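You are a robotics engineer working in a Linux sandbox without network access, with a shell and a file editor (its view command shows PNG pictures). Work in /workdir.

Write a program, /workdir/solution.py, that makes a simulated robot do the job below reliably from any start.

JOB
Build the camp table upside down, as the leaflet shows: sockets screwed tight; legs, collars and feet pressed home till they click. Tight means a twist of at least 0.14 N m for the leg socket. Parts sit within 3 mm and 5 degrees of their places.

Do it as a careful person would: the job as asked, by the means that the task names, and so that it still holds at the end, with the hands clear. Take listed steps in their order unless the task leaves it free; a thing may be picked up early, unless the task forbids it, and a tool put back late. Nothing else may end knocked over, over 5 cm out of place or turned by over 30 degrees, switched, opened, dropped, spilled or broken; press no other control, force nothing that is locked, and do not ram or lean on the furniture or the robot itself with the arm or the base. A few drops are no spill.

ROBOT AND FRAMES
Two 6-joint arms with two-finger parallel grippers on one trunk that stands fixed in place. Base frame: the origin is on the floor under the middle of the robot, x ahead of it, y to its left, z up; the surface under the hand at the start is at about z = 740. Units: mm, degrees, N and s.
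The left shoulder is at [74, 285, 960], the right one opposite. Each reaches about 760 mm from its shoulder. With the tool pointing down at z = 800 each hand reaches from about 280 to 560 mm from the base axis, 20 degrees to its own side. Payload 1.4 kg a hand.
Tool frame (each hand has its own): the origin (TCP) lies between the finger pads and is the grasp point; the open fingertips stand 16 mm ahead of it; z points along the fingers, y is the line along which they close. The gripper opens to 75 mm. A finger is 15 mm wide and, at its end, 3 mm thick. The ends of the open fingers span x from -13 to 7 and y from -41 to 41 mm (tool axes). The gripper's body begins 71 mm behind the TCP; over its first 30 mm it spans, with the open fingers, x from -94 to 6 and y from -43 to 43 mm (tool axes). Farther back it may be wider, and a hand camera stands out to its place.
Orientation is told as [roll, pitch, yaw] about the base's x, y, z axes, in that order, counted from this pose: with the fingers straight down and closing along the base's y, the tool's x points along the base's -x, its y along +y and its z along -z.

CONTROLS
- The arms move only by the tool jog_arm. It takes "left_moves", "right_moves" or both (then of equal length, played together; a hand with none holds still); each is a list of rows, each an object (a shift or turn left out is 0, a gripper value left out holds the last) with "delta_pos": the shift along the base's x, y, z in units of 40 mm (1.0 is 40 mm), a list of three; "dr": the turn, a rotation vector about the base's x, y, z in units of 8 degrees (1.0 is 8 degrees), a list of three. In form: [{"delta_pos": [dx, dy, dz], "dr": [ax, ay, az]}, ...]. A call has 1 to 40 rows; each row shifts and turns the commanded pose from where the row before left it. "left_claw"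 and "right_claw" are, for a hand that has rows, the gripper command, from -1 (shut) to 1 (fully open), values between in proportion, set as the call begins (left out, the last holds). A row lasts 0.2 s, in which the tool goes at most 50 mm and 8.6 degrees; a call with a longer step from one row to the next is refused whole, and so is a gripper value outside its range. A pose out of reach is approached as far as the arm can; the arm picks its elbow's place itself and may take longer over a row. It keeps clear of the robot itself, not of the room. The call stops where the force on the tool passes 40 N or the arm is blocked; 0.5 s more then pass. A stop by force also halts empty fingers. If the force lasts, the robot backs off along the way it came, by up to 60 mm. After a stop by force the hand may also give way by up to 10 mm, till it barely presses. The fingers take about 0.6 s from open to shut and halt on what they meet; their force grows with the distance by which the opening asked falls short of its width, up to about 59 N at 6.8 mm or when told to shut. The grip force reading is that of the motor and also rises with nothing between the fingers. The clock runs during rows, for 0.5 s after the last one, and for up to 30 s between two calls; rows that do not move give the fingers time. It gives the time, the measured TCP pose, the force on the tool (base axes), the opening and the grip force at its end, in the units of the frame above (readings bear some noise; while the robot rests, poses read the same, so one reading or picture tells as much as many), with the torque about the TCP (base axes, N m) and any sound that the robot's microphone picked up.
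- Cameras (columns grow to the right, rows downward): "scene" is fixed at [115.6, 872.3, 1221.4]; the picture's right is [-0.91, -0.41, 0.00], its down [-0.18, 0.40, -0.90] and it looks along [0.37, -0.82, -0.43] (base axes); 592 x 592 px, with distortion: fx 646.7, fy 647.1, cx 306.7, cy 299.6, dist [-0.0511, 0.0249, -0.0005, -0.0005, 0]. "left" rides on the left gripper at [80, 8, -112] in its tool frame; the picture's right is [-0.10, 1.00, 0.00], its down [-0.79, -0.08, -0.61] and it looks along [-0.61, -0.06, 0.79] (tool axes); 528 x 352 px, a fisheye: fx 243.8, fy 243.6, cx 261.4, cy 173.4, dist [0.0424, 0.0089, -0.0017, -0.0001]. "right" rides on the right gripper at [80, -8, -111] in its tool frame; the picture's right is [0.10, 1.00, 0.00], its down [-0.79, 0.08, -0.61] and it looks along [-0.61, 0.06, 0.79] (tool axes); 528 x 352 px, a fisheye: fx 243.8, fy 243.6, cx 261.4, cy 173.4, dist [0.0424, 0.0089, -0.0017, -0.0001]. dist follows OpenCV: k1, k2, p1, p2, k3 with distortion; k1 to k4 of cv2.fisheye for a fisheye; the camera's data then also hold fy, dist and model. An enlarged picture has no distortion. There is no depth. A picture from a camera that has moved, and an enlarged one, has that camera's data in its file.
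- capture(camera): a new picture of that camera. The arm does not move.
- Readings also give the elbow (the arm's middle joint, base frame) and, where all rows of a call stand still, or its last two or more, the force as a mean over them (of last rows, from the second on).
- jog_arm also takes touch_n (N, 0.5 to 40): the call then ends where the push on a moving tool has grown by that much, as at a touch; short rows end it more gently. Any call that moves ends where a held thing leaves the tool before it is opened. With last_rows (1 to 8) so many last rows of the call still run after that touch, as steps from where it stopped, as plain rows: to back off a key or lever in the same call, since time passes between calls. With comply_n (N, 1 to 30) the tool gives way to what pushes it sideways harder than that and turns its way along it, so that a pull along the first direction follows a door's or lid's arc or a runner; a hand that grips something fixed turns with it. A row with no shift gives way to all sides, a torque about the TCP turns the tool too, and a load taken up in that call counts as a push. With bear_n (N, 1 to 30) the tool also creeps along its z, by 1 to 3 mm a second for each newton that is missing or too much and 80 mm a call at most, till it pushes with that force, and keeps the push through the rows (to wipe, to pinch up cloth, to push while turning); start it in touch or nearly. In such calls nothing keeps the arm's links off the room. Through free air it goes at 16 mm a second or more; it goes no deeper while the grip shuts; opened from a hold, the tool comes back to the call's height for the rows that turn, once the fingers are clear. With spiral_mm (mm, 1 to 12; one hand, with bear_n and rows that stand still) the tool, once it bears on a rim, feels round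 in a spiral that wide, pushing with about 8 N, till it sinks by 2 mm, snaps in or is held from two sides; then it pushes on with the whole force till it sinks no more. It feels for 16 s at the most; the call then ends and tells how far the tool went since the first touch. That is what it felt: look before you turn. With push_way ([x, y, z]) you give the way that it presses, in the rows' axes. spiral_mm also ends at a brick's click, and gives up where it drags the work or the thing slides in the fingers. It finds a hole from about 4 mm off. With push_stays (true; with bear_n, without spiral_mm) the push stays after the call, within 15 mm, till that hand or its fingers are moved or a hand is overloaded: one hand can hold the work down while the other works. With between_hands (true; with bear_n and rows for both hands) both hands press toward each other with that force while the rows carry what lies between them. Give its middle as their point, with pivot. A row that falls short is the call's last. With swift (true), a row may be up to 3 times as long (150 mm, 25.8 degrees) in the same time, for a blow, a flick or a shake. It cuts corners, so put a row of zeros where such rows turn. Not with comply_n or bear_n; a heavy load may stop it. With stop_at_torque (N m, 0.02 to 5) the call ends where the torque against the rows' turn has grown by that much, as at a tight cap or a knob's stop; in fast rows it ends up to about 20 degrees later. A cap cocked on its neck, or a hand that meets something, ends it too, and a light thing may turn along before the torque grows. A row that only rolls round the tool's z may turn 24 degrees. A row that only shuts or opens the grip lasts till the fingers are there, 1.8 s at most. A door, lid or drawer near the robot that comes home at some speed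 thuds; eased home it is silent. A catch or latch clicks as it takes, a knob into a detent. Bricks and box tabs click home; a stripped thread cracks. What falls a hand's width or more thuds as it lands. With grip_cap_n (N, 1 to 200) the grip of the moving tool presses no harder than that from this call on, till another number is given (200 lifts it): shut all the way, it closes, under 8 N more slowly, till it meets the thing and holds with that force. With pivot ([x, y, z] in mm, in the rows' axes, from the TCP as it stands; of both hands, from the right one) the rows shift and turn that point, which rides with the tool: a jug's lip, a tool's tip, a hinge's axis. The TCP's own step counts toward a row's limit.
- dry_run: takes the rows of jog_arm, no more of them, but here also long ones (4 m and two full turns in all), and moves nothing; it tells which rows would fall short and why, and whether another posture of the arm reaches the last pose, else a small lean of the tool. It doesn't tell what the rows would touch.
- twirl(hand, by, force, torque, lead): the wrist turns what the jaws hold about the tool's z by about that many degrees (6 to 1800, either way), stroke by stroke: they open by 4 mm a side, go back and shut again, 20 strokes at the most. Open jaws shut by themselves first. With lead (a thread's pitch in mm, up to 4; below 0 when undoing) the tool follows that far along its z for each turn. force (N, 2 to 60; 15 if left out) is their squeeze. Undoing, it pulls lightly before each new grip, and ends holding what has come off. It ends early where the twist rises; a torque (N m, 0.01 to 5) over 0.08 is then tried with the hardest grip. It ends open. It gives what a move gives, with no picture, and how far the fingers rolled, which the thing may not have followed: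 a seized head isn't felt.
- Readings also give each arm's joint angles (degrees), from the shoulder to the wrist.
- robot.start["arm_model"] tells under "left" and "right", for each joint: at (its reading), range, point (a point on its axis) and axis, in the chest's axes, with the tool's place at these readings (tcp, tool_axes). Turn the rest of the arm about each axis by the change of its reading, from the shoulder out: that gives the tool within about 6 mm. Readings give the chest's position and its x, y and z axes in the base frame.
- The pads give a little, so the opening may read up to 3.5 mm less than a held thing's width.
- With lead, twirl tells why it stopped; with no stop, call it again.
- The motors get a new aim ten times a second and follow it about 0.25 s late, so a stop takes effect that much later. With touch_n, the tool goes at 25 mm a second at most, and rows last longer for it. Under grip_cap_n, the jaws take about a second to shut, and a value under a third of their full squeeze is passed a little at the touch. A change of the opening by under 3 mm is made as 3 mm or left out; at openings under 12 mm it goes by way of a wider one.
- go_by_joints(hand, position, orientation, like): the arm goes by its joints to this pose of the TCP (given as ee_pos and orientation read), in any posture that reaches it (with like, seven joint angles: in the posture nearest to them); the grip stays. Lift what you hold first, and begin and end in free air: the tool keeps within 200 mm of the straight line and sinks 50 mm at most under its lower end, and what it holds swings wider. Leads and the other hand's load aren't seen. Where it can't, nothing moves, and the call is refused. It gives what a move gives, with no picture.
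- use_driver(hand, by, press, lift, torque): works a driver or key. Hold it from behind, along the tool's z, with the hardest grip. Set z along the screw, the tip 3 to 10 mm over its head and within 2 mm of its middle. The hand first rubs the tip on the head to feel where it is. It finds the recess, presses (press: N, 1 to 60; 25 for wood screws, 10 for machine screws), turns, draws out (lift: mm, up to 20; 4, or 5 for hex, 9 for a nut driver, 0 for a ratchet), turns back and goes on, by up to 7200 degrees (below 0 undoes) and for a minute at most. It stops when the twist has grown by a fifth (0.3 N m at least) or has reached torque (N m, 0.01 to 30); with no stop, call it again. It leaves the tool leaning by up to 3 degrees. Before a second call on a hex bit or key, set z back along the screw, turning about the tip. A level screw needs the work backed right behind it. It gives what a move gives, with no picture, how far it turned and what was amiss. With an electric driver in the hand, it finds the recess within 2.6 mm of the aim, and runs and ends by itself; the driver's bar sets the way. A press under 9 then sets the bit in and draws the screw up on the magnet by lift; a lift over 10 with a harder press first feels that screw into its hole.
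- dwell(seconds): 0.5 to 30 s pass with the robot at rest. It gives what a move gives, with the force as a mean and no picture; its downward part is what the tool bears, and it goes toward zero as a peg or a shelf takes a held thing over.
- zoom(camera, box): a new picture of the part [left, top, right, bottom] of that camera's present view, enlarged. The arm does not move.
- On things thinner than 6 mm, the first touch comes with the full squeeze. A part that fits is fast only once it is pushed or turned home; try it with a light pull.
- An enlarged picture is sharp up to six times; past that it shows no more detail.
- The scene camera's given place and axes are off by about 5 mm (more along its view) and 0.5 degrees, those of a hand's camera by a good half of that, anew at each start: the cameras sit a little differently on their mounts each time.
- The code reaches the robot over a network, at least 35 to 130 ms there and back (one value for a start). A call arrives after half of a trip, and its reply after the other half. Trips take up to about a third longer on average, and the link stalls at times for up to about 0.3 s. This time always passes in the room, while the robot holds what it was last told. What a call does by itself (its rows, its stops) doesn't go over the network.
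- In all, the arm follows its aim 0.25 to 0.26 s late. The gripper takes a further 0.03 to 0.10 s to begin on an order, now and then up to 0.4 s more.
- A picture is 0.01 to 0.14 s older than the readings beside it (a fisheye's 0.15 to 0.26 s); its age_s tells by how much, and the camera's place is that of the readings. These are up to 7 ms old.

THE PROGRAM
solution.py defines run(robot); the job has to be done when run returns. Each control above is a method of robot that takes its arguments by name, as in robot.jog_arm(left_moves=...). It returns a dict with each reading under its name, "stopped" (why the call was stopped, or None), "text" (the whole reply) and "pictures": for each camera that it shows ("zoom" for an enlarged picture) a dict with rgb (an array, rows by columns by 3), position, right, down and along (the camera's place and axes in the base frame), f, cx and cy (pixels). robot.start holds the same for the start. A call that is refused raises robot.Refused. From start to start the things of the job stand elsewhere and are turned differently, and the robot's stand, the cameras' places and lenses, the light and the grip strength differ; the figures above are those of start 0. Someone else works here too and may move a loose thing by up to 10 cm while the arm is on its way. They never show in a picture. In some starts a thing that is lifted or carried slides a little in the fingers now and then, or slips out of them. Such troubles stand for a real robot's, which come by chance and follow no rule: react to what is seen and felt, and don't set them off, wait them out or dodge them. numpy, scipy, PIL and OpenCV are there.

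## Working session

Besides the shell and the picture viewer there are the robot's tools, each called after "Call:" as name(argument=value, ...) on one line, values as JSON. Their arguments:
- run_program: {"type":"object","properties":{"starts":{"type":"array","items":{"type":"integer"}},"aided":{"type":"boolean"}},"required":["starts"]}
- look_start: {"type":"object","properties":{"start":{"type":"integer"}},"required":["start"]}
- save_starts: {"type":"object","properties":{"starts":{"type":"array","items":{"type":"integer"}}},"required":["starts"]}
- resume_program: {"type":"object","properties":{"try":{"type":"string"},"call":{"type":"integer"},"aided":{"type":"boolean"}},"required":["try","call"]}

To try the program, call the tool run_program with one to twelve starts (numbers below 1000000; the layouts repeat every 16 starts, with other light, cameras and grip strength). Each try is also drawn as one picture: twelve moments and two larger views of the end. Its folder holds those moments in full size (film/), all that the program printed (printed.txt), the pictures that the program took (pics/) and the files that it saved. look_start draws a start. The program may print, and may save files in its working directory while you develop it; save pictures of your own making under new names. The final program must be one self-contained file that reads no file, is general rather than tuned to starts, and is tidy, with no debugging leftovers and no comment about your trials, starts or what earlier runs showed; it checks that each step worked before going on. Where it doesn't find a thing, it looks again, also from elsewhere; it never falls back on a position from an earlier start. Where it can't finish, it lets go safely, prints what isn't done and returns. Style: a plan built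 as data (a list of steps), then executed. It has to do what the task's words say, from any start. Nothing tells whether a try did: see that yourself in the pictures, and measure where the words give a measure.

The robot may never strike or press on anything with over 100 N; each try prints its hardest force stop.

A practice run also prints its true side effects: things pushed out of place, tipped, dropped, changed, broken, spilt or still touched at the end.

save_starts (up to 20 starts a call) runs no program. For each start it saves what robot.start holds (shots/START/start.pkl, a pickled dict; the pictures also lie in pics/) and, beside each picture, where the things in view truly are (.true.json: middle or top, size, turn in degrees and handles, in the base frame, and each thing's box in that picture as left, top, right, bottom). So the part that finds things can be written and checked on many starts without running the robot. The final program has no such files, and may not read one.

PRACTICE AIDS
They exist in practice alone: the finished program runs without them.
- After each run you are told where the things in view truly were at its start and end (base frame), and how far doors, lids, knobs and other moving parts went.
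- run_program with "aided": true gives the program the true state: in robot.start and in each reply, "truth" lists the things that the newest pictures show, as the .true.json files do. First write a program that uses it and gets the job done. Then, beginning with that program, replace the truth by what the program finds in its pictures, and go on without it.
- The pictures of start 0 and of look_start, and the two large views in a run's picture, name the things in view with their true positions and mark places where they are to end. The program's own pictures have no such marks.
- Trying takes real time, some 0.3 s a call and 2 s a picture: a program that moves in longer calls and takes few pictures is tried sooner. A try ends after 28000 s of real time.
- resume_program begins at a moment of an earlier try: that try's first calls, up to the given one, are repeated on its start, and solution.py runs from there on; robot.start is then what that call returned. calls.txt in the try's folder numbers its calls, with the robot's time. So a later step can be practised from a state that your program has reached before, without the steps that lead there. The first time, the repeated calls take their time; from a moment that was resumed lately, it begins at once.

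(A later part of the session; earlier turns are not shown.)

View /workdir/pics/t.png

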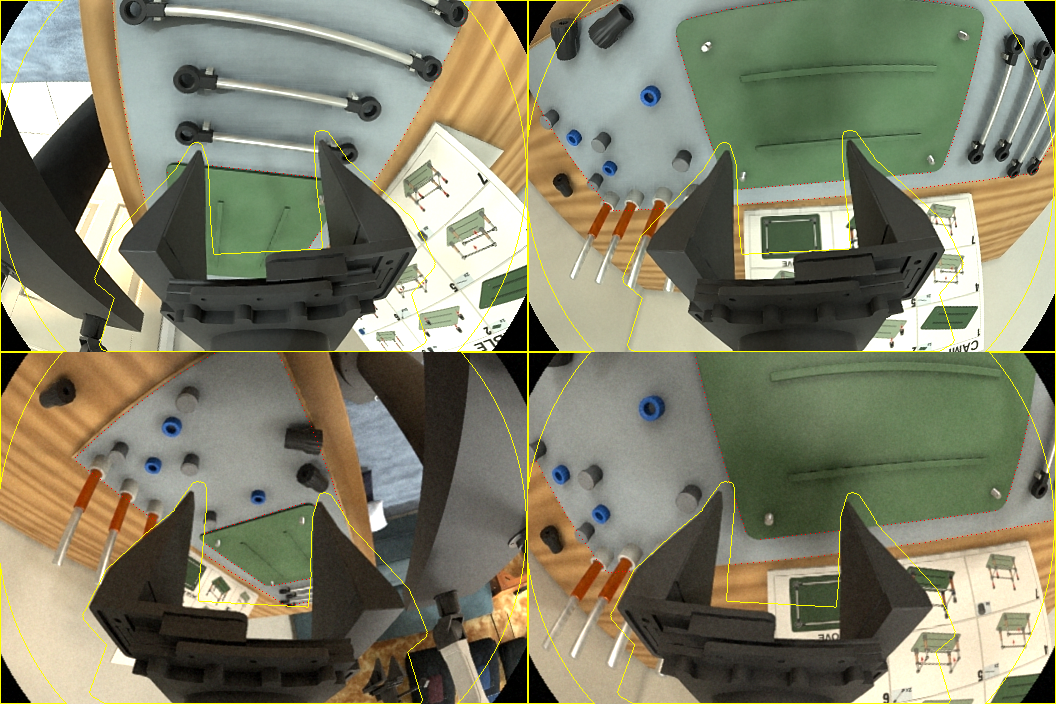

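```bash
cd /workdir; ls; ls src dev runs; wc -l src/* dev/*.py; cat src/a_geo.py src/b_shapes.py
```

```text
dev
pics
runs
shots
solution.py
src
start0
survey.py
tile.py
dev:
__pycache__
cam.py
dbg.py
fingers.py
fiterr.py
kin.py
lib.py
loc0.py
loc005.pkl
mv.py
stiff.py
t1.py

runs:
002_start1
003_start0
004_start0
005_start0
005_start15
006_start0
007_start0

src:
a_geo.py
b_shapes.py
c_vision.py
d_belief.py
  182 src/a_geo.py
   72 src/b_shapes.py
  270 src/c_vision.py
  161 src/d_belief.py
   35 dev/cam.py
   29 dev/dbg.py
    9 dev/fingers.py
   25 dev/fiterr.py
   57 dev/kin.py
    4 dev/lib.py
   87 dev/loc0.py
   43 dev/mv.py
   14 dev/stiff.py
   13 dev/t1.py
 1001 total
"""Builds the camp table upside down: sockets, legs, braces, collars and feet.

The hand cameras calibrate the arms against the board and the table top, and measure every
part before it is gripped, in the fingers and where it ends up. A small planner picks hand,
grip and path, and sets a part down in between where one grip can't do the move.
Lengths are in mm, angles in degrees, poses are 4x4 matrices in the robot's base frame.
"""
import itertools
import math
from dataclasses import dataclass, field

import cv2
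import numpy as np
from scipy.ndimage import gaussian_filter1d, maximum_filter1d
from scipy.spatial.transform import Rotation

cv2.setNumThreads(1)


class Setback(Exception):
    """An attempt didn't work out; looking again and retrying may help."""


# ---------------------------------------------------------------- rigid motion

EX, EY, UP = np.eye(3)


def norm(v):
    return np.sqrt(np.sum(np.square(v), axis=-1))


def unit(v):
    v = np.asarray(v, float)
    return v / np.maximum(norm(v), 1e-12)[..., None]


def rotation(vector):
    return Rotation.from_rotvec(vector, degrees=True).as_matrix()


def rotvec(matrix):
    return Rotation.from_matrix(matrix).as_rotvec(degrees=True)


def pose(turn=np.eye(3), at=(0, 0, 0)):
    turn, at = np.asarray(turn, float), np.asarray(at, float)
    out = np.zeros(np.broadcast_shapes(turn.shape[:-2], at.shape[:-1]) + (4, 4))
    out[..., :3, :3], out[..., :3, 3], out[..., 3, 3] = turn, at, 1
    return out


def shift(x=0.0, y=0.0, z=0.0):
    return pose(at=(x, y, z))


def spin(axis, degrees):
    return pose(rotation(np.multiply.outer(np.asarray(degrees, float), axis)))


def inverse(frame):
    back = np.swapaxes(frame[..., :3, :3], -1, -2)
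    return pose(back, -(back @ frame[..., :3, 3:])[..., 0])


def carry(frame, points):
    return np.asarray(points, float) @ frame[:3, :3].T + frame[:3, 3]


def moved(frame, by):
    return pose(frame[..., :3, :3], frame[..., :3, 3] + by)


def nudged(frame, twist):
    """Turns a frame about its own origin and shifts it, both in base axes."""
    return pose(rotation(twist[:3]) @ frame[:3, :3], frame[:3, 3] + twist[3:])


def twist_between(start, end):
    turn = rotvec(end[..., :3, :3] @ np.swapaxes(start[..., :3, :3], -1, -2))
    return np.concatenate([turn, end[..., :3, 3] - start[..., :3, 3]], -1)


def angle(a, b):
    return np.degrees(np.arccos(np.clip(np.sum(unit(a) * unit(b), -1), -1, 1)))


def swing(a, b):
    """The shortest turn that takes direction a to direction b."""
    return unit(np.cross(a, b)) * angle(a, b)


def pointing(heading, tilt, at):
    """A tool pose: fingers down, then tilted toward the heading."""
    return pose(at=at) @ spin(UP, heading) @ spin(EY, 180 - np.asarray(tilt, float))


# ---------------------------------------------------------------- arm kinematics

HANDS = ("left", "right")
SIDE = {"left": -1.0, "right": 1.0}
MOUNT = {"left": np.array([60.0, 300.0, 960.0]), "right": np.array([60.0, -300.0, 960.0])}
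SHOULDER, UPPER_ARM, FOREARM, WRIST = 20.0, 264.0, math.hypot(245, 60), 74.0
FOREARM_BEND = math.atan2(60, 245)
TOOL_OFFSET, TOOL_LENGTH = 44.0, 166.3
JOINT_LOW = np.array([-148.0, -88.0, 22.0, -88.0, 2.0, -118.0])
JOINT_HIGH = np.array([148.0, 118.0, 175.0, 88.0, 178.0, 118.0])
JOINT_STIFFNESS = np.array([80.0, 80.0, 80.0, 10.0, 10.0, 10.0])


def chain(hand, joints):
    """Tool pose, and a point on each joint's axis with that axis."""
    q = np.radians(joints)[..., None]
    side = SIDE[hand]
    yaw = side * q[..., 0, :]
    out = np.cos(yaw) * EX + np.sin(yaw) * EY
    across = np.cos(yaw) * EY - np.sin(yaw) * EX

    def leaning(t):
        return np.sin(t) * out + np.cos(t) * UP

    pitch = q[..., 1, :] + q[..., 2, :] + q[..., 3, :]
    mount = MOUNT[hand] + 0 * out
    shoulder = mount + SHOULDER * out
    elbow = shoulder + UPPER_ARM * leaning(q[..., 1, :])
    wrist = elbow + FOREARM * leaning(q[..., 1, :] + q[..., 2, :] - FOREARM_BEND)
    cross = wrist + WRIST * leaning(pitch)
    back = leaning(pitch + math.pi / 2)
    sway, roll = side * (math.pi / 2 - q[..., 4, :]), side * q[..., 5, :]
    z = np.cos(sway) * leaning(pitch) + np.sin(sway) * across
    x = np.cos(roll) * back + np.sin(roll) * np.cross(z, back)
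    tool = pose(np.stack([x, np.cross(z, x), z], -1), cross + TOOL_LENGTH * z + TOOL_OFFSET * x)
    points = np.stack([mount, shoulder, elbow, wrist, cross, cross], -2)
    axes = np.stack([side * UP + 0 * out, across, across, across, side * back, side * z], -2)
    return tool, points, axes


def forward(hand, joints):
    return chain(hand, joints)[0]


def backward(hand, tool):
    """Joint angles for tool poses; NaN where a pose is out of reach."""
    side = SIDE[hand]
    x, z = tool[..., :3, 0], tool[..., :3, 2]
    cross = tool[..., :3, 3] - TOOL_LENGTH * z - TOOL_OFFSET * x - MOUNT[hand]
    out = unit(cross * [1, 1, 0])
    sway = np.arcsin(np.clip(np.sum(z * np.cross(UP, out), -1), -1, 1))
    pitch = np.arctan2(np.sum(z * out, -1), z[..., 2]) % (2 * math.pi)
    far = np.sum(cross * out, -1) - SHOULDER - WRIST * np.sin(pitch)
    high = cross[..., 2] - WRIST * np.cos(pitch)
    cosine = (far**2 + high**2 - UPPER_ARM**2 - FOREARM**2) / (2 * UPPER_ARM * FOREARM)
    bend = np.arccos(np.where(np.abs(cosine) < 1, cosine, np.nan))
    lift = np.arctan2(far, high) - np.arctan2(FOREARM * np.sin(bend), UPPER_ARM + FOREARM * np.cos(bend))
    back = np.cos(pitch)[..., None] * out - np.sin(pitch)[..., None] * UP
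    roll = np.arctan2(np.sum(x * np.cross(z, back), -1), np.sum(x * back, -1))
    elbow = bend + FOREARM_BEND
    return np.degrees(np.stack([side * np.arctan2(out[..., 1], out[..., 0]), lift, elbow,
                                pitch - lift - elbow, math.pi / 2 - side * sway, side * roll], -1))


def joint_room(joints):
    """Degrees left to the nearest joint limit."""
    return np.nan_to_num(np.minimum(joints - JOINT_LOW, JOINT_HIGH - joints).min(-1), nan=-90)


def joint_torques(hand, joints, force, at, moment=(0, 0, 0)):
    """Joint torques (N m) that exert a force at a point, and a moment."""
    _, points, axes = chain(hand, joints)
    return np.sum(axes * (np.cross((at - points) / 1000, force) + moment), -1)


def weight_torques(hand, joints):
    """Rough gravity load (N m) on the shoulder, the elbow and the two wrist joints."""
    tool, points, axes = chain(hand, joints)
    masses = np.array([1.0, 0.9, 0.75, 0.7])
    centres = np.array([points[1:3].mean(0), points[2:4].mean(0), points[3:5].mean(0),
                        points[4] + 70 * tool[:3, 2]])
    levers = np.array([masses[k:] @ (centres[k:] - points[k + 1]) for k in range(4)])
    return np.sum(np.cross(levers, -9.81e-3 * UP) * axes[1:5], -1)


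# ---------------------------------------------------------------- the kit and the hands

# Heights are counted from the board's face, places from the middle of the board or the top.
BOARD_HALF, BOARD_THICK = np.array([155.0, 418.5]), 11.0
TOP_HALF, TOP_THICK = np.array([115.0, 160.0]), 5.0
CORNERS = [(85.0, -130.0), (85.0, 130.0), (-85.0, -130.0), (-85.0, 130.0)]
CUPS = [(115.0, -212.0 - 57 * k) for k in range(4)]
CRADLES = [("short brace", 211.0), ("short brace", 269.0), ("long brace", 327.0), ("long brace", 385.0)]
RING = np.stack([np.cos(np.arange(48) * math.pi / 24), np.sin(np.arange(48) * math.pi / 24)], -1)


def lathe(material, profile, frame=np.eye(4)):
    """Convex pieces (material, vertices) of a turned shape given as (radius, height) pairs."""
    rings = [carry(frame, np.c_[r * RING, np.full(len(RING), z)]) for r, z in profile]
    return [(material, np.vstack(pair)) for pair in zip(rings, rings[1:])]


def block(low, high):
    return np.array(list(itertools.product(*zip(low, high))), float)


@dataclass
class Shape:
    pieces: list
    cylinders: list
    height: float


def brace_shape(half):
    pieces = lathe("steel", [(3.5, z) for z in np.linspace(25 - half, half - 25, 5)], shift(z=5) @ spin(EY, 90))
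    cylinders = [((12 - half, 0, 5), (half - 12, 0, 5), 4.5)]
    for end in (-1, 1):
        pieces += lathe("dark", [(11.3, 0), (12, 0.7), (12, 9.3), (11.3, 10)], shift(x=end * half))
        pieces.append(("dark", block((end * (half - 25), -5, 0.5), (end * (half - 11), 5, 9.5))))
        cylinders.append(((end * half, 0, 0), (end * half, 0, 10), 12))
    return Shape(pieces, cylinders, 10)


def upright(*sections):
    return [((0, 0, low), (0, 0, high), radius) for low, high, radius in sections]


SHAPES = {
    "socket": Shape(lathe("dark", [(14.8, 0), (14.8, 14), (12, 20), (12, 39), (11, 40)]),
                    upright((0, 17, 15), (17, 40, 12)), 40),
    "leg": Shape(lathe("orange", [(6.5, 0), (8, 1.5), (8, 45), (8, 89), (7, 90)])
                 + lathe("steel", [(6, 90), (6, 125), (6, 158), (4.5, 160)]),
                 upright((0, 90, 8), (90, 160, 6)), 160),
    "collar": Shape(lathe("blue", [(10.3, 0), (11, 0.7), (11, 11.3), (10.3, 12)]), upright((0, 12, 11)), 12),
    "foot": Shape(lathe("dark", [(9.5, 0), (10, 0.5), (10, 13), (11.5, 17), (11.5, 21), (9.5, 23)]),
                  upright((0, 23, 11.5)), 23),
    "long brace": brace_shape(130),
    "short brace": brace_shape(85),
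    "stud": Shape(lathe("steel", [(4, 0), (4, 11.5), (2.8, 13)]), upright((0, 13, 4)), 13),
    "cup": Shape(lathe("steel", [(13, 0), (13, 22)]), upright((0, 22, 13)), 22),
}


def finger_vertices(width, side):
    """One finger as two convex pieces, in the tool frame: rows of x, distance from the pad, z."""
    tip = [(7, 0, 16), (-8, 0, 16), (7, 3, 16), (-8, 3, 16)]
    middle = [(6, 0, -10), (-32, 0, -10), (6, 7, -10), (-32, 5, -10)]
    root = [(6, 2, -76), (-94, 2, -76), (-94, 2, -64), (6, 25, -76), (6, 25, -55), (-94, 22, -76), (-94, 20, -64)]
    return [(np.array(piece, float) + [0, width / 2, 0]) * [1, side, 1] for piece in (tip + middle, middle + root)]


def hand_pieces(width):
    body = [block((-94, -48, -101), (8, 48, -68))]
    body += [vertices for _, vertices in lathe("dark", [(31, -200), (31, -101)], shift(x=-TOOL_OFFSET))]
    return finger_vertices(width, 1) + finger_vertices(width, -1) + body
```

```bash
cd /workdir; cat src/c_vision.py src/d_belief.py
```

```text
# ---------------------------------------------------------------- pictures and edges


def camera_pose(picture):
    u, _, v = np.linalg.svd(np.c_[picture["right"], picture["down"], picture["along"]])
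    return pose(u @ v, picture["position"])


class View:
    """A picture, the best estimate of where it was taken from, and the pixels the robot hides."""

    def __init__(self, picture, frame):
        self.lens = {key: value for key, value in picture.items() if key != "rgb"}
        self.frame = frame
        self.rgb = picture["rgb"]
        self.image = cv2.GaussianBlur(self.rgb.astype(np.float32), (0, 0), 0.7)
        self.hidden = np.zeros(self.rgb.shape[:2], np.uint8)
        if self.lens.get("model") == "fisheye":
            rows, columns = np.indices(self.hidden.shape)
            self.hidden[np.hypot(columns - self.lens["cx"], rows - self.lens["cy"]) > self.rgb.shape[1] / 2] = 1

    def project(self, points):
        return lens_pixels(self.lens, (np.asarray(points, float) - self.frame[:3, 3]) @ self.frame[:3, :3])

    def distance(self, point):
        return norm(np.asarray(point) - self.frame[:3, 3])

    def on_level(self, pixels, height):
        """Where the rays through these pixels meet a level plane."""
        rays = lens_rays(self.lens, pixels) @ self.frame[:3, :3].T
        return self.frame[:3, 3] + rays * ((height - self.frame[2, 3]) / np.minimum(rays[..., 2:], -1e-3))

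    def sample(self, image, pixels, outside=0):
        grid = np.clip(pixels, -9999, 9999).astype(np.float32)
        return cv2.remap(image, grid[..., 0], grid[..., 1], cv2.INTER_LINEAR,
                         borderMode=cv2.BORDER_CONSTANT, borderValue=outside)

    def sees(self, points):
        return self.sample(self.hidden, self.project(points).reshape(1, -1, 2), 1)[0] == 0

    def hide(self, vertices, margin=0.0):
        """Masks a convex body, grown by a margin in mm."""
        local = (vertices - self.frame[:3, 3]) @ self.frame[:3, :3]
        if self.lens.get("model") == "fisheye":
            a, b = np.triu_indices(len(local[::1 + len(local) // 12]), 1)
            few = local[::1 + len(local) // 12]
            local = np.vstack([local, (few[a] + few[b]) / 2])
        local = local[local[:, 2] > 0.2 * norm(local)]
        if len(local) > 2:
            pixels = np.clip(lens_pixels(self.lens, local), -5000, 5000)
            hull = cv2.convexHull(np.round(pixels).astype(np.int32))
            cv2.fillConvexPoly(self.hidden, hull, 1)
            grow = int(2 * margin * self.lens["f"] / norm(local).max())
            cv2.polylines(self.hidden, [hull], True, 1, max(1, grow))


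def fisheye_gain(k, t):
    return 1 + t**2 * (k[0] + t**2 * (k[1] + t**2 * (k[2] + t**2 * k[3])))


def radial_gain(k, r2):
    return 1 + r2 * (k[0] + r2 * (k[1] + r2 * k[4]))


def lens_pixels(lens, local):
    flat, depth = local[..., :2], local[..., 2:]
    if lens.get("model") == "fisheye":
        t = np.arctan2(norm(flat)[..., None], depth)
        flat = unit(flat) * t * fisheye_gain(lens["dist"], np.minimum(t, 1.6))
    else:
        flat = flat / np.maximum(depth, 1e-3)
        if lens.get("model"):
            flat = flat * radial_gain(lens["dist"], np.minimum(norm(flat)[..., None] ** 2, 1.5))
    return flat * [lens["f"], lens.get("fy", lens["f"])] + [lens["cx"], lens["cy"]]


def lens_rays(lens, pixels):
    seen = (np.asarray(pixels, float) - [lens["cx"], lens["cy"]]) / [lens["f"], lens.get("fy", lens["f"])]
    flat = seen
    for _ in range(6 if lens.get("model") else 0):
        r = norm(flat)[..., None]
        flat = seen / (fisheye_gain(lens["dist"], r) if lens["model"] == "fisheye" else radial_gain(lens["dist"], r**2))
    r = norm(flat)[..., None]
    if lens.get("model") == "fisheye":
        return np.concatenate([unit(flat) * np.sin(r), np.cos(r)], -1)
    return unit(np.concatenate([flat, np.ones_like(r)], -1))


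TINTS = {"green": np.array([-1, 2, -1]) / 0.14, "mat": np.array([-1, 0, 1]) / 0.14,
         "blue": np.array([-1, 0, 1]) / 0.18, "orange": np.array([1, -1, 0]) / 0.14}


def tint(colour, material):
    """About 1 or more where a colour is that of the material rather than grey."""
    return (colour @ TINTS[material]) / (colour.sum(-1) + 25)


def contrast(material, inside, outside):
    """From 0 to 1: how much a step in colour looks like the rim of this material."""
    steps = np.log((outside + 8) / (inside + 8))
    if material == "dark":
        value = np.maximum(steps.mean(-1), -0.35 * steps.mean(-1)) / 0.25
    elif material == "steel":
        value = norm(steps) / 0.4
    else:
        value = tint(inside, material) - tint(outside, material)
    return np.clip(1.25 * value - 0.25, 0, 1)


@dataclass
class Outline:
    """Points of a model's outline with their outward normals in the picture."""
    points: np.ndarray
    normals: np.ndarray
    materials: np.ndarray

    def only(self, keep):
        return Outline(self.points[keep], self.normals[keep], self.materials[keep])

    def slopes(self, view, centre):
        """Pixels moved along each normal for a twist of the points about a centre."""
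        here = view.project(self.points)
        by_shift = np.stack([np.sum((view.project(self.points + 0.1 * axis) - here) * self.normals, -1)
                             for axis in np.eye(3)], -1) / 0.1
        return np.c_[np.radians(np.cross(self.points - centre, by_shift)), by_shift]


def silhouette(view, pieces, frame, spacing=5.0):
    """The visible outline of a shape made of convex pieces."""
    cover = np.zeros_like(view.hidden)
    points, normals, materials = [], [], []
    for material, vertices in pieces:
        corners = carry(frame, vertices)
        pixels = np.clip(view.project(corners), -3000, 3000)
        loop = cv2.convexHull(pixels.astype(np.float32), returnPoints=False)[:, 0]
        cv2.fillConvexPoly(cover, np.round(pixels[loop] * 16).astype(np.int32), 1, shift=4)
        ahead = np.roll(loop, -1)
        run = pixels[ahead] - pixels[loop]
        ends = np.cumsum(norm(run))
        marks = np.arange(min(spacing, ends[-1]) / 2, ends[-1], spacing)
        k = np.searchsorted(ends, marks)
        back = ((ends[k] - marks) / np.maximum(norm(run[k]), 1e-9))[:, None]
        points.append(corners[ahead[k]] * (1 - back) + corners[loop[k]] * back)
        normals.append(unit(np.c_[run[k, 1], -run[k, 0]]))
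        materials += [material] * len(k)
    line = Outline(np.vstack(points), np.vstack(normals), np.array(materials))
    if not len(line.points):
        return line
    beyond = view.project(line.points) + 1.8 * line.normals
    return line.only((view.sample(cover, beyond[None], 1)[0] == 0) & view.sees(line.points))


def straight_edges(view, frame, runs, spacing):
    """The visible outline of straight edges given as (start, end, outward, material)."""
    points, alongs, outwards, materials = [], [], [], []
    for start, end, outward, material in runs:
        count = int(math.dist(start, end) / spacing) + 1
        points.append(carry(frame, np.linspace(start, end, count)))
        alongs.append(np.tile(frame[:3, :3] @ unit(np.subtract(end, start)), (count, 1)))
        outwards.append(np.tile(frame[:3, :3] @ outward, (count, 1)))
        materials += [material] * count
    points = np.vstack(points)
    here = view.project(points)
    along = unit(view.project(points + np.vstack(alongs)) - here)
    normals = np.c_[along[:, 1], -along[:, 0]]
    normals *= np.sign(np.sum((view.project(points + np.vstack(outwards)) - here) * normals, -1))[:, None]
    apart = norm(np.diff(here, axis=0, prepend=here[:1] + 99))
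    spaced = np.diff(np.floor(np.cumsum(np.minimum(apart, 4)) / 4), prepend=-1) > 0
    return Outline(points, normals, np.array(materials)).only(view.sees(points) & spaced)


def scan(view, line, reach):
    """Edges found along each normal within a reach in pixels: their offsets and strengths."""
    offsets = np.arange(-reach - 4, reach + 5, dtype=float)
    grid = view.project(line.points)[:, None] + line.normals[:, None] * offsets[:, None]
    along = line.normals[:, None, ::-1] * [1, -1]
    colour = sum(view.sample(view.image, grid + step * along) for step in (-1.6, 0, 1.6)) / 3
    blind = maximum_filter1d(view.sample(view.hidden, grid, 1), 7, axis=1)[:, 4:-4]
    slope = norm(gaussian_filter1d(colour, 0.7, axis=1, order=1))
    before, peak, after = slope[:, 3:-5], slope[:, 4:-4], slope[:, 5:-3]
    inside, outside = (colour[:, 1:-7] + colour[:, 2:-6]) / 2, (colour[:, 6:-2] + colour[:, 7:-1]) / 2
    strength = np.zeros(peak.shape)
    for material in set(line.materials):
        rows = line.materials == material
        strength[rows] = contrast(material, inside[rows], outside[rows])
    strength *= (peak > before) & (peak >= after) & (blind == 0)
    strength *= np.clip(2.5 * peak / (maximum_filter1d(peak, 7, axis=1) + 1e-6) - 1, 0, 1)
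    bend = np.minimum(before - 2 * peak + after, -1e-6)
    return offsets[4:-4] + np.clip(0.5 * (before - after) / bend, -0.5, 0.5), strength


def best_guess(slopes, strength, mean, covariance, rng):
    """Cross-entropy search for the change that puts most outline points on an edge."""
    reach = strength.shape[1] // 2
    rows = np.arange(len(slopes))
    weight = np.linalg.inv(covariance)
    centre, spread = mean, covariance
    for _ in range(5):
        blur = max(1.0, 0.25 * math.sqrt(np.mean(np.sum(slopes @ spread * slopes, -1))))
        table = gaussian_filter1d(maximum_filter1d(strength, 1 + 2 * int(blur), axis=1), blur / 2, axis=1)
        guesses = centre + rng.standard_normal((300, len(mean))) @ np.linalg.cholesky(spread).T
        guesses[0] = centre
        columns = np.clip(np.rint(guesses @ slopes.T).astype(int) + reach, 0, 2 * reach)
        merit = 60 * table[rows, columns].mean(-1) - 0.5 * np.sum((guesses - mean) @ weight * (guesses - mean), -1)
        elite = guesses[np.argsort(-merit)[:15]]
        centre, spread = elite[:5].mean(0), 0.7 * np.cov(elite.T) + 0.2 * spread
    return elite[0]


def align(outlines, covariance, noise, rounds=3):
    """Fits a model's parameters to the edges in some pictures.

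    outlines(x) lists (view, outline, slopes) for parameters x, whose prior is zero with this
    covariance. Returns x, its covariance, and how well each outline point is matched.
    """
    rng = np.random.default_rng(0)
    weight = np.linalg.inv(covariance)
    x, final, matched = np.zeros(len(covariance)), covariance, np.zeros(0)
    for turn in range(rounds):
        seen = [entry for entry in outlines(x) if len(entry[2])]
        if not seen:
            return x, covariance, np.zeros(0)
        slopes = np.vstack([entry[2] for entry in seen])
        doubt = covariance * 0.06**turn
        spread = math.sqrt(np.percentile(np.sum(slopes @ doubt * slopes, -1), 80))
        scans = [scan(view, line, int(np.clip(3 * spread, 5, 70))) for view, line, _ in seen]
        offsets, strength = (np.vstack(part) for part in zip(*scans))
        step = best_guess(slopes, strength, np.zeros(len(x)), doubt, rng) if spread > 1.5 else np.zeros(len(x))
        rows = np.arange(len(slopes))
        for tolerance in (3.0, 2.0, 1.5, 1.0, 1.0):
            closeness = strength * np.exp(-0.5 * ((offsets - (slopes @ step)[:, None]) / tolerance) ** 2)
            k = closeness.argmax(1)
            matched = closeness[rows, k]
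            pull = slopes.T * matched / noise**2
            final = np.linalg.inv(pull @ slopes + weight)
            step = final @ (pull @ offsets[rows, k] - weight @ x)
        x = x + step
    return x, final, strength[rows, k] * (np.abs(offsets[rows, k] - slopes @ step) < 2)


@dataclass
class Fit:
    frame: np.ndarray
    covariance: np.ndarray
    matched: np.ndarray

    @property
    def quality(self):
        return float(self.matched.sum() / max(len(self.matched), 12))


def doubt(turns, shifts, axes=np.eye(3)):
    """The covariance of a twist, from standard deviations about and along the given axes."""
    both = np.kron(np.eye(2), axes)
    return both @ np.diag(np.r_[np.broadcast_to(turns, 3), np.broadcast_to(shifts, 3)] ** 2.0) @ both.T


def fit_shape(views, pieces, frame, covariance, pivot=(0, 0, 0), rounds=3):
    """Refines the pose of a shape from its silhouettes; the twist is about its pivot point."""
    start, back = frame @ shift(*pivot), shift(*np.negative(pivot))

    def outlines(x):
        centred = nudged(start, x)
        lines = [(view, silhouette(view, pieces, centred @ back)) for view in views]
        return [(view, line, line.slopes(view, centred[:3, 3])) for view, line in lines]

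    x, final, matched = align(outlines, covariance, 1.5, rounds)
    return Fit(nudged(start, x) @ back, final, matched)


# ---------------------------------------------------------------- where hands, board and top truly are


def rim_runs(half, corner, height, material, eye=None):
    """The straight edges of a slab's outline; sides that face the eye count at their foot."""
    runs = []
    for axis, sign in itertools.product((0, 1), (-1, 1)):
        outward, along = sign * np.eye(3)[axis], np.eye(3)[1 - axis] * (half[1 - axis] - corner)
        middle = outward * half[axis] + UP * (0 if eye is not None and eye @ outward > half[axis] else height)
        runs.append((middle - along, middle + along, outward, material))
    return runs


class Belief:
    """A Kalman filter over each arm's errors and the poses of the board and the table top.

    An arm's errors are: joint offsets, sag under weight, its mount, its camera's seat, and
    play in the joints, which only holds near the posture in which it was seen.
    """

    SPREADS = {"offset": [1.0, 1.5, 1.5, 2.0, 1.5, 2.0], "sag": [0.15, 0.3, 1.0, 1.0],
               "mount": [0.5, 0.8, 0.3, 5.0, 5.0, 4.0], "seat": [0.5, 0.5, 0.5, 4.0, 4.0, 5.0],
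               "play": [0.08, 0.06, 0.06, 0.15, 0.15, 0.2]}
    PLAY_RANGE = 40.0

    def __init__(self, seats, top):
        self.seats, self.eyes = seats, dict(seats)
        self.last = {hand: np.zeros(6) for hand in HANDS}
        self.slots, spreads = {}, []
        entries = [((hand, name), values) for hand in HANDS for name, values in self.SPREADS.items()]
        for key, values in entries + [("board", [3.0, 20.0, 20.0, 4.0]), ("top", [2.0, 15.0, 15.0])]:
            self.slots[key] = np.arange(len(values)) + len(spreads)
            spreads += values
        self.state, self.covariance = np.zeros(len(spreads)), np.diag(np.square(spreads))
        self.state[self.slots["board"]], self.state[self.slots["top"]] = top, top[:3]

    def value(self, *key):
        return self.state[self.slots[key if len(key) > 1 else key[0]]]

    @property
    def board(self):
        return pose(at=self.value("board")[1:]) @ spin(UP, self.value("board")[0])

    @property
    def top(self):
        return pose(at=np.r_[self.value("top")[1:], self.value("board")[3]]) @ spin(UP, self.value("top")[0])

    def corner(self, index):
        return self.top @ shift(*CORNERS[index], TOP_THICK)

    def kept(self, hand, joints):
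        return math.exp(-norm(joints - self.last[hand]) / self.PLAY_RANGE)

    def camera(self, hand, joints):
        bent = joints + self.value(hand, "offset") + self.kept(hand, joints) * self.value(hand, "play")
        bent[1:5] += self.value(hand, "sag") * weight_torques(hand, joints)
        mount, seat = pose(at=MOUNT[hand]), self.value(hand, "seat")
        return (nudged(mount, self.value(hand, "mount")) @ inverse(mount) @ forward(hand, bent)
                @ self.seats[hand] @ pose(rotation(seat[:3]), seat[3:]))

    def tool(self, hand, joints):
        return self.camera(hand, joints) @ inverse(self.eyes[hand])

    def joints_for(self, hand, tool, near=None):
        """The joint readings at which the fingers truly are at this pose."""
        joints = backward(hand, tool) if near is None else near
        for _ in range(3):
            if np.isnan(joints).any():
                break
            joints = backward(hand, tool @ inverse(self.tool(hand, joints)) @ forward(hand, joints))
        return joints

    def loosen(self, key, spreads):
        """Notes that the board or the top may have been pushed."""
        slots = self.slots[key][:3]
        self.covariance[slots, slots] += np.square(spreads)

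    def arrive(self, hand, joints):
        kept, slots = self.kept(hand, joints) * 0.97, self.slots[hand, "play"]
        self.state[slots] *= kept
        self.covariance[slots] *= kept
        self.covariance[:, slots] *= kept
        self.covariance[slots, slots] += (1 - kept**2) * np.square(self.SPREADS["play"])
        self.last[hand] = joints

    def sensitivity(self, hand, joints, camera):
        """How the camera's twist and the poses of board and top depend on the state."""
        _, points, axes = chain(hand, joints)
        by_joint = np.c_[axes, np.radians(np.cross(axes, camera[:3, 3] - points))].T
        out = np.zeros((13, len(self.state)))
        out[:6, self.slots[hand, "offset"]] = out[:6, self.slots[hand, "play"]] = by_joint
        out[:6, self.slots[hand, "sag"]] = by_joint[:, 1:5] * weight_torques(hand, joints)
        by_mount = np.eye(6)
        by_mount[3:, :3] = np.radians(np.cross(np.eye(3), camera[:3, 3] - MOUNT[hand])).T
        out[:6, self.slots[hand, "mount"]] = by_mount
        out[:6, self.slots[hand, "seat"]] = np.kron(np.eye(2), camera[:3, :3])
        out[6:, np.r_[self.slots["board"], self.slots["top"]]] = np.eye(7)
        return out

    def observe(self, view, hand, joints, fixed=()):
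        """Corrects the state from the outlines of the board, the top and the shapes fixed on it.

        Sets the view's pose and returns the share of the top's outline that was matched.
        """
        self.arrive(hand, joints)
        camera, board, top = self.camera(hand, joints), self.board, self.top
        link = self.sensitivity(hand, joints, camera)
        prior = link @ self.covariance @ link.T + np.diag(np.square([0.04] * 3 + [0.15] * 3 + [0.03] + [0.15] * 3
                                                                    + [0.03, 0.1, 0.1]))
        on_top = []

        def outlines(x):
            view.frame = nudged(camera, x[:6])
            new_board, new_top = nudged(board, np.r_[0, 0, x[6:10]]), nudged(top, np.r_[0, 0, x[10:], x[9]])
            eye = carry(inverse(new_top), view.frame[:3, 3])
            lines = [straight_edges(view, new_board, rim_runs(BOARD_HALF, 5, 0, "mat"), 8),
                     straight_edges(view, new_top, rim_runs(TOP_HALF, 14, TOP_THICK, "green", eye), 5)]
            lines += [silhouette(view, pieces, new_top @ place, 7) for pieces, place in fixed]
            entries = []
            for k, line in enumerate(lines):
                slopes = np.zeros((len(line.points), 13))
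                slopes[:, :6] = -line.slopes(view, view.frame[:3, 3])
                own = line.slopes(view, (new_top if k else new_board)[:3, 3])
                slopes[:, [10, 11, 12, 9] if k else [6, 7, 8, 9]] = own[:, 2:]
                entries.append((view, line, slopes))
            on_top[:] = [k > 0 for k, line in enumerate(lines) for _ in line.points]
            return entries

        x, final, matched = align(outlines, prior, 1.0)
        view.frame = camera
        if matched.sum() < max(15, 0.3 * len(matched)):
            return 0.0
        gain = self.covariance @ link.T @ np.linalg.inv(prior)
        self.state = self.state + gain @ x
        self.covariance = self.covariance - gain @ (prior - final) @ gain.T
        self.covariance = (self.covariance + self.covariance.T) / 2
        view.frame = nudged(camera, x[:6])
        return float(matched[on_top].sum() / max(sum(on_top), 12))


def find_top(views, height):
    """A rough yaw and place of the green top: the rectangle that best covers what looks green."""
    cell = 6.0
    xs, ys = np.arange(0, 1000, cell), np.arange(-700, 700, cell)
    ground = np.stack(np.broadcast_arrays(xs[:, None], ys[None], height + TOP_THICK), -1)
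    votes = np.zeros(ground.shape[:2], np.float32)
    for view in views:
        pixels = view.project(ground)
        green = tint(view.sample(view.image, pixels), "green")
        votes += np.where(view.sample(view.hidden, pixels, 1) == 0, np.where(green > 0.9, 1, -0.7), 0)
    grid = np.stack(np.broadcast_arrays(np.arange(-36, 37)[:, None], np.arange(-36, 37)[None], 0), -1) * cell
    best = (0.0, None)
    for yaw in range(-45, 46, 3):
        inside = (np.abs(grid @ rotation(yaw * UP))[..., :2] < TOP_HALF).all(-1).astype(np.float32)
        merit = cv2.filter2D(votes, -1, inside / inside.sum(), borderType=cv2.BORDER_CONSTANT)
        i, j = np.unravel_index(merit.argmax(), merit.shape)
        if merit[i, j] > best[0]:
            best = (merit[i, j], np.array([yaw, xs[i], ys[j], height], float))
    return best[1] if best[0] > 0.2 else None
```

```bash
cd /workdir; cat dev/lib.py dev/dbg.py dev/t1.py dev/mv.py tile.py; cat solution.py
```

```text
import glob,os
_src=os.environ.get('SRC','/workdir/src')
for _f in sorted(glob.glob(_src+'/[a-z]_*.py')): exec(compile(open(_f).read(),_f,'exec'),globals())
np.set_printoptions(precision=2,suppress=True,linewidth=170)
from lib import *
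from PIL import Image
import pickle
def read_pose(r,h): return pose(Rotation.from_euler('xyz',r[h+'_orientation'],degrees=True).as_matrix()@np.diag([-1.,1,-1]),r[h+'_ee_pos'])
def mkview(B,pic,h,w):
    q=backward(h,camera_pose(pic)@inverse(B.seats[h]));v=View(pic,B.camera(h,q));T=B.tool(h,q)
    for P in hand_pieces(w): v.hide(carry(T,P),3)
    return v,q
def draw(v,lines,gain=1.5,hid=True):
    im=np.clip(v.rgb*gain,0,255).astype(np.uint8).copy()
    if hid:
        cs,_=cv2.findContours(v.hidden,cv2.RETR_LIST,cv2.CHAIN_APPROX_NONE);cv2.drawContours(im,cs,-1,(255,255,0),1)
    for l in lines:
        for u in v.project(l.points): cv2.circle(im,(int(round(u[0])),int(round(u[1]))),0,(255,0,0),-1)
    return im
def sheet(ims,cols,name='/workdir/pics/t.png',scale=1):
    h=max(i.shape[0] for i in ims);w=max(i.shape[1] for i in ims);rows=-(-len(ims)//cols);W=np.zeros((h*rows,w*cols,3),np.uint8)
    for k,i in enumerate(ims): W[k//cols*h:k//cols*h+i.shape[0],k%cols*w:k%cols*w+i.shape[1]]=i
    if scale!=1: W=cv2.resize(W,None,fx=scale,fy=scale,interpolation=cv2.INTER_AREA)
    Image.fromarray(W).save(name)
def start_belief(s):
    d=pickle.load(open(f'/workdir/shots/{s}/start.pkl','rb'))
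    seats={h:inverse(read_pose(d,h))@camera_pose(d['pictures'][h]) for h in HANDS}
    B=Belief(seats,np.zeros(4));vs=[mkview(B,d['pictures'][h],h,75)[0] for h in HANDS]
    top=find_top(vs,751.);B=Belief(seats,top);out=[]
    for h in HANDS:
        v,q=mkview(B,d['pictures'][h],h,75);out.append((v,B.observe(v,h,q)))
    return B,top,out
def rims(B,v): return [straight_edges(v,B.board,rim_runs(BOARD_HALF,5,0,'mat'),8),straight_edges(v,B.top,rim_runs(TOP_HALF,14,TOP_THICK,'green',carry(inverse(B.top),v.frame[:3,3])),5)]
from dbg import *
import time
for s in range(16):
    t=time.time();B,top,o=start_belief(s);print(s,top,B.value('board'),B.value('top'),[round(x[1],2) for x in o],round(time.time()-t,2))
for s in (0,15):
    B,_,_=start_belief(s);E={h:[] for h in HANDS};ims=[];t=time.time()
    for e in pickle.load(open(f'/workdir/runs/005_start{s}/log.pkl','rb')):
        h=e['cam'];v,q=mkview(B,e['pic'],h,75);T0=B.tool(h,q);m=B.observe(v,h,q);T1=v.frame@inverse(B.eyes[h])
        E[h].append(np.r_[twist_between(T0,T1),m]);ims.append(draw(v,rims(B,v)))
    print(time.time()-t,B.value('board'),B.value('top'))
    for h in HANDS:
        X=np.array(E[h]);print(h,'first',np.abs(X[:5]).max(0),'rms later',np.sqrt((X[8:]**2).mean(0)),'minq',X[:,6].min().round(2));print('   ',[(n,B.value(h,n)) for n in ('offset','sag','mount','seat')])
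sheet([ims[i] for i in (0,3,33,36)],2)
from kin import *
import pickle
class Bot:
    def __init__(s,robot):
        s.robot=robot;s.r=robot.start;s.log=[];s.n=0
    def call(s,name,**k):
        r=getattr(s.robot,name)(**k);s.n+=1
        if 'left_ee_pos' in r: s.r=r
        return r
    def T(s,h): return read_pose(s.r,h)
    def q(s,h): return read_q(s.r,h)
    def rows(s,h,Ts):
        a=s.T(h);out=[]
        for b in Ts:
            out.append({'delta_pos':((b[:3,3]-a[:3,3])/40).tolist(),'dr':(np.degrees(logr(b[:3,:3]@a[:3,:3].T))/8).tolist()});a=b
        return out
    def jog(s,h,rows,claw=None,**k):
        if claw is not None:k[h+'_claw']=float(claw)
        for i in range(0,len(rows),40):
            r=s.call('jog_arm',**{h+'_moves':rows[i:i+40]},**k)
            if r['stopped']: print('   stopped:',r['stopped']);break
        return r
    def line(s,h,B,step=30,turn=7,**k):
        A=s.T(h);w=logr(B[:3,:3]@A[:3,:3].T);d=B[:3,3]-A[:3,3]
        n=max(1,math.ceil(np.linalg.norm(d)/step),math.ceil(np.degrees(np.linalg.norm(w))/turn))
        return s.jog(h,s.rows(h,[pose(rotv(w*i/n)@A[:3,:3],A[:3,3]+d*i/n) for i in range(1,n+1)]),**k)
    def goto(s,h,B,**k):
        qa=s.q(h);qb=ik(h,B);assert margin(qb)>0,(qb,B)
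        n=1
        while True:
            Ts=[fk(h,qa+(qb-qa)*i/n) for i in range(1,n+1)];rows=s.rows(h,Ts)
            if all(np.linalg.norm(r['delta_pos'])<1.0 and np.linalg.norm(r['dr'])<1.0 for r in rows):break
            n+=1
        return s.jog(h,rows,**k)
    def grip(s,h,w,n=3,**k):
        return s.jog(h,[{'delta_pos':[0,0,0]}]*n,claw=w/37.5-1,**k)
    def snap(s,cam,box=None,tag=''):
        p=(s.call('capture',camera=cam)['pictures'][cam] if box is None else s.call('zoom',camera=cam,box=[int(b) for b in box])['pictures']['zoom'])
        s.log.append(dict(cam=cam,pic=p,box=box,tag=tag,r={k:v for k,v in s.r.items() if k not in('pictures','text')}))
        return p
    def save(s): pickle.dump(s.log,open('log.pkl','wb'))
    def show(s,h,tag=''):
        r=s.r;print(tag,r['clock'],r[h+'_ee_pos'],r[h+'_orientation'],'F',r[h+'_force'],'M',r[h+'_moment'],'w',r[h+'_grip_width'],r[h+'_finger_force'],r['stopped'],r.get('sound',''))
import sys
from PIL import Image, ImageDraw
def tile(out, files, cols=2, scale=1.0, label=True):
    ims=[Image.open(f).convert('RGB') for f in files]
    ims=[i.resize((int(i.width*scale),int(i.height*scale)),Image.LANCZOS) if scale!=1 else i for i in ims]
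    w=max(i.width for i in ims);h=max(i.height for i in ims)
    rows=(len(ims)+cols-1)//cols
    W=Image.new('RGB',(w*cols,h*rows))
    d=ImageDraw.Draw(W)
    for k,i in enumerate(ims):
        W.paste(i,((k%cols)*w,(k//cols)*h))
        if label: d.text(((k%cols)*w+3,(k//cols)*h+3),files[k].split('/')[-1],fill=(255,255,0))
    W.save(out)
if __name__=='__main__':
    tile(sys.argv[1],sys.argv[4:],int(sys.argv[2]),float(sys.argv[3]))
import sys
sys.path.insert(0,'/workdir/dev')
from mv import *
from cam import *
np.set_printoptions(precision=1,suppress=True,linewidth=170)
def run(robot):
    sys.stdout=open('out.txt','w',buffering=1)
    b=Bot(robot);h='left';data=[]
    cmd=[b.T(h)]
    def go(B,n=None,**k):
        A=cmd[0];w=logr(B[:3,:3]@A[:3,:3].T);d=B[:3,3]-A[:3,3]
        n=n or max(1,math.ceil(np.linalg.norm(d)/25),math.ceil(np.degrees(np.linalg.norm(w))/6))
        r=b.jog(h,[{'delta_pos':(d/n/40).tolist(),'dr':(np.degrees(w)/n/8).tolist()}]*n+[{}]*2,**k);cmd[0]=B
        dq=ik(h,B)-ik(h,b.T(h));data.append((B,b.T(h),r[h+'_mean force'],r[h+'_moment']))
        print(B[:3,3],np.array(r[h+'_ee_pos']),np.array(r[h+'_orientation']),'dq',dq,'F',np.array(r[h+'_mean force']),r[h+'_moment'])
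        return r
    b.snap('scene',[200,260,440,420])
    go(tool(0,10,[400,100,900]),claw=-1)
    for head,tilt in ((-30,0),(-30,40),(40,20)):
        print('---',head,tilt)
        go(tool(head,tilt,[435,80,800]));go(tool(head,tilt,[435,80,782]))
        for z in range(778,690,-6):
            r=go(tool(head,tilt,[435,80,z]))
            if np.linalg.norm(r[h+'_mean force'])>24 or r['stopped']: break
        r=b.call('dwell',seconds=3);b.show(h,'dwell')
        go(tool(head,tilt,[435,80,800]),n=8)
    print('--- push top edge')
    go(tool(0,10,[435,80,820]));go(tool(0,5,[435,225,820]));go(tool(0,5,[435,225,771.5]))
    b.snap('scene',[200,260,440,420])
    for y in range(215,130,-8): go(tool(0,5,[435,y,771.5]))
    go(tool(0,5,[435,215,800]),n=8);go(tool(0,5,[300,215,950]))
    b.snap('scene',[200,260,440,420])
    pickle.dump(data,open('stiff.pkl','wb'))
    b.save()
```

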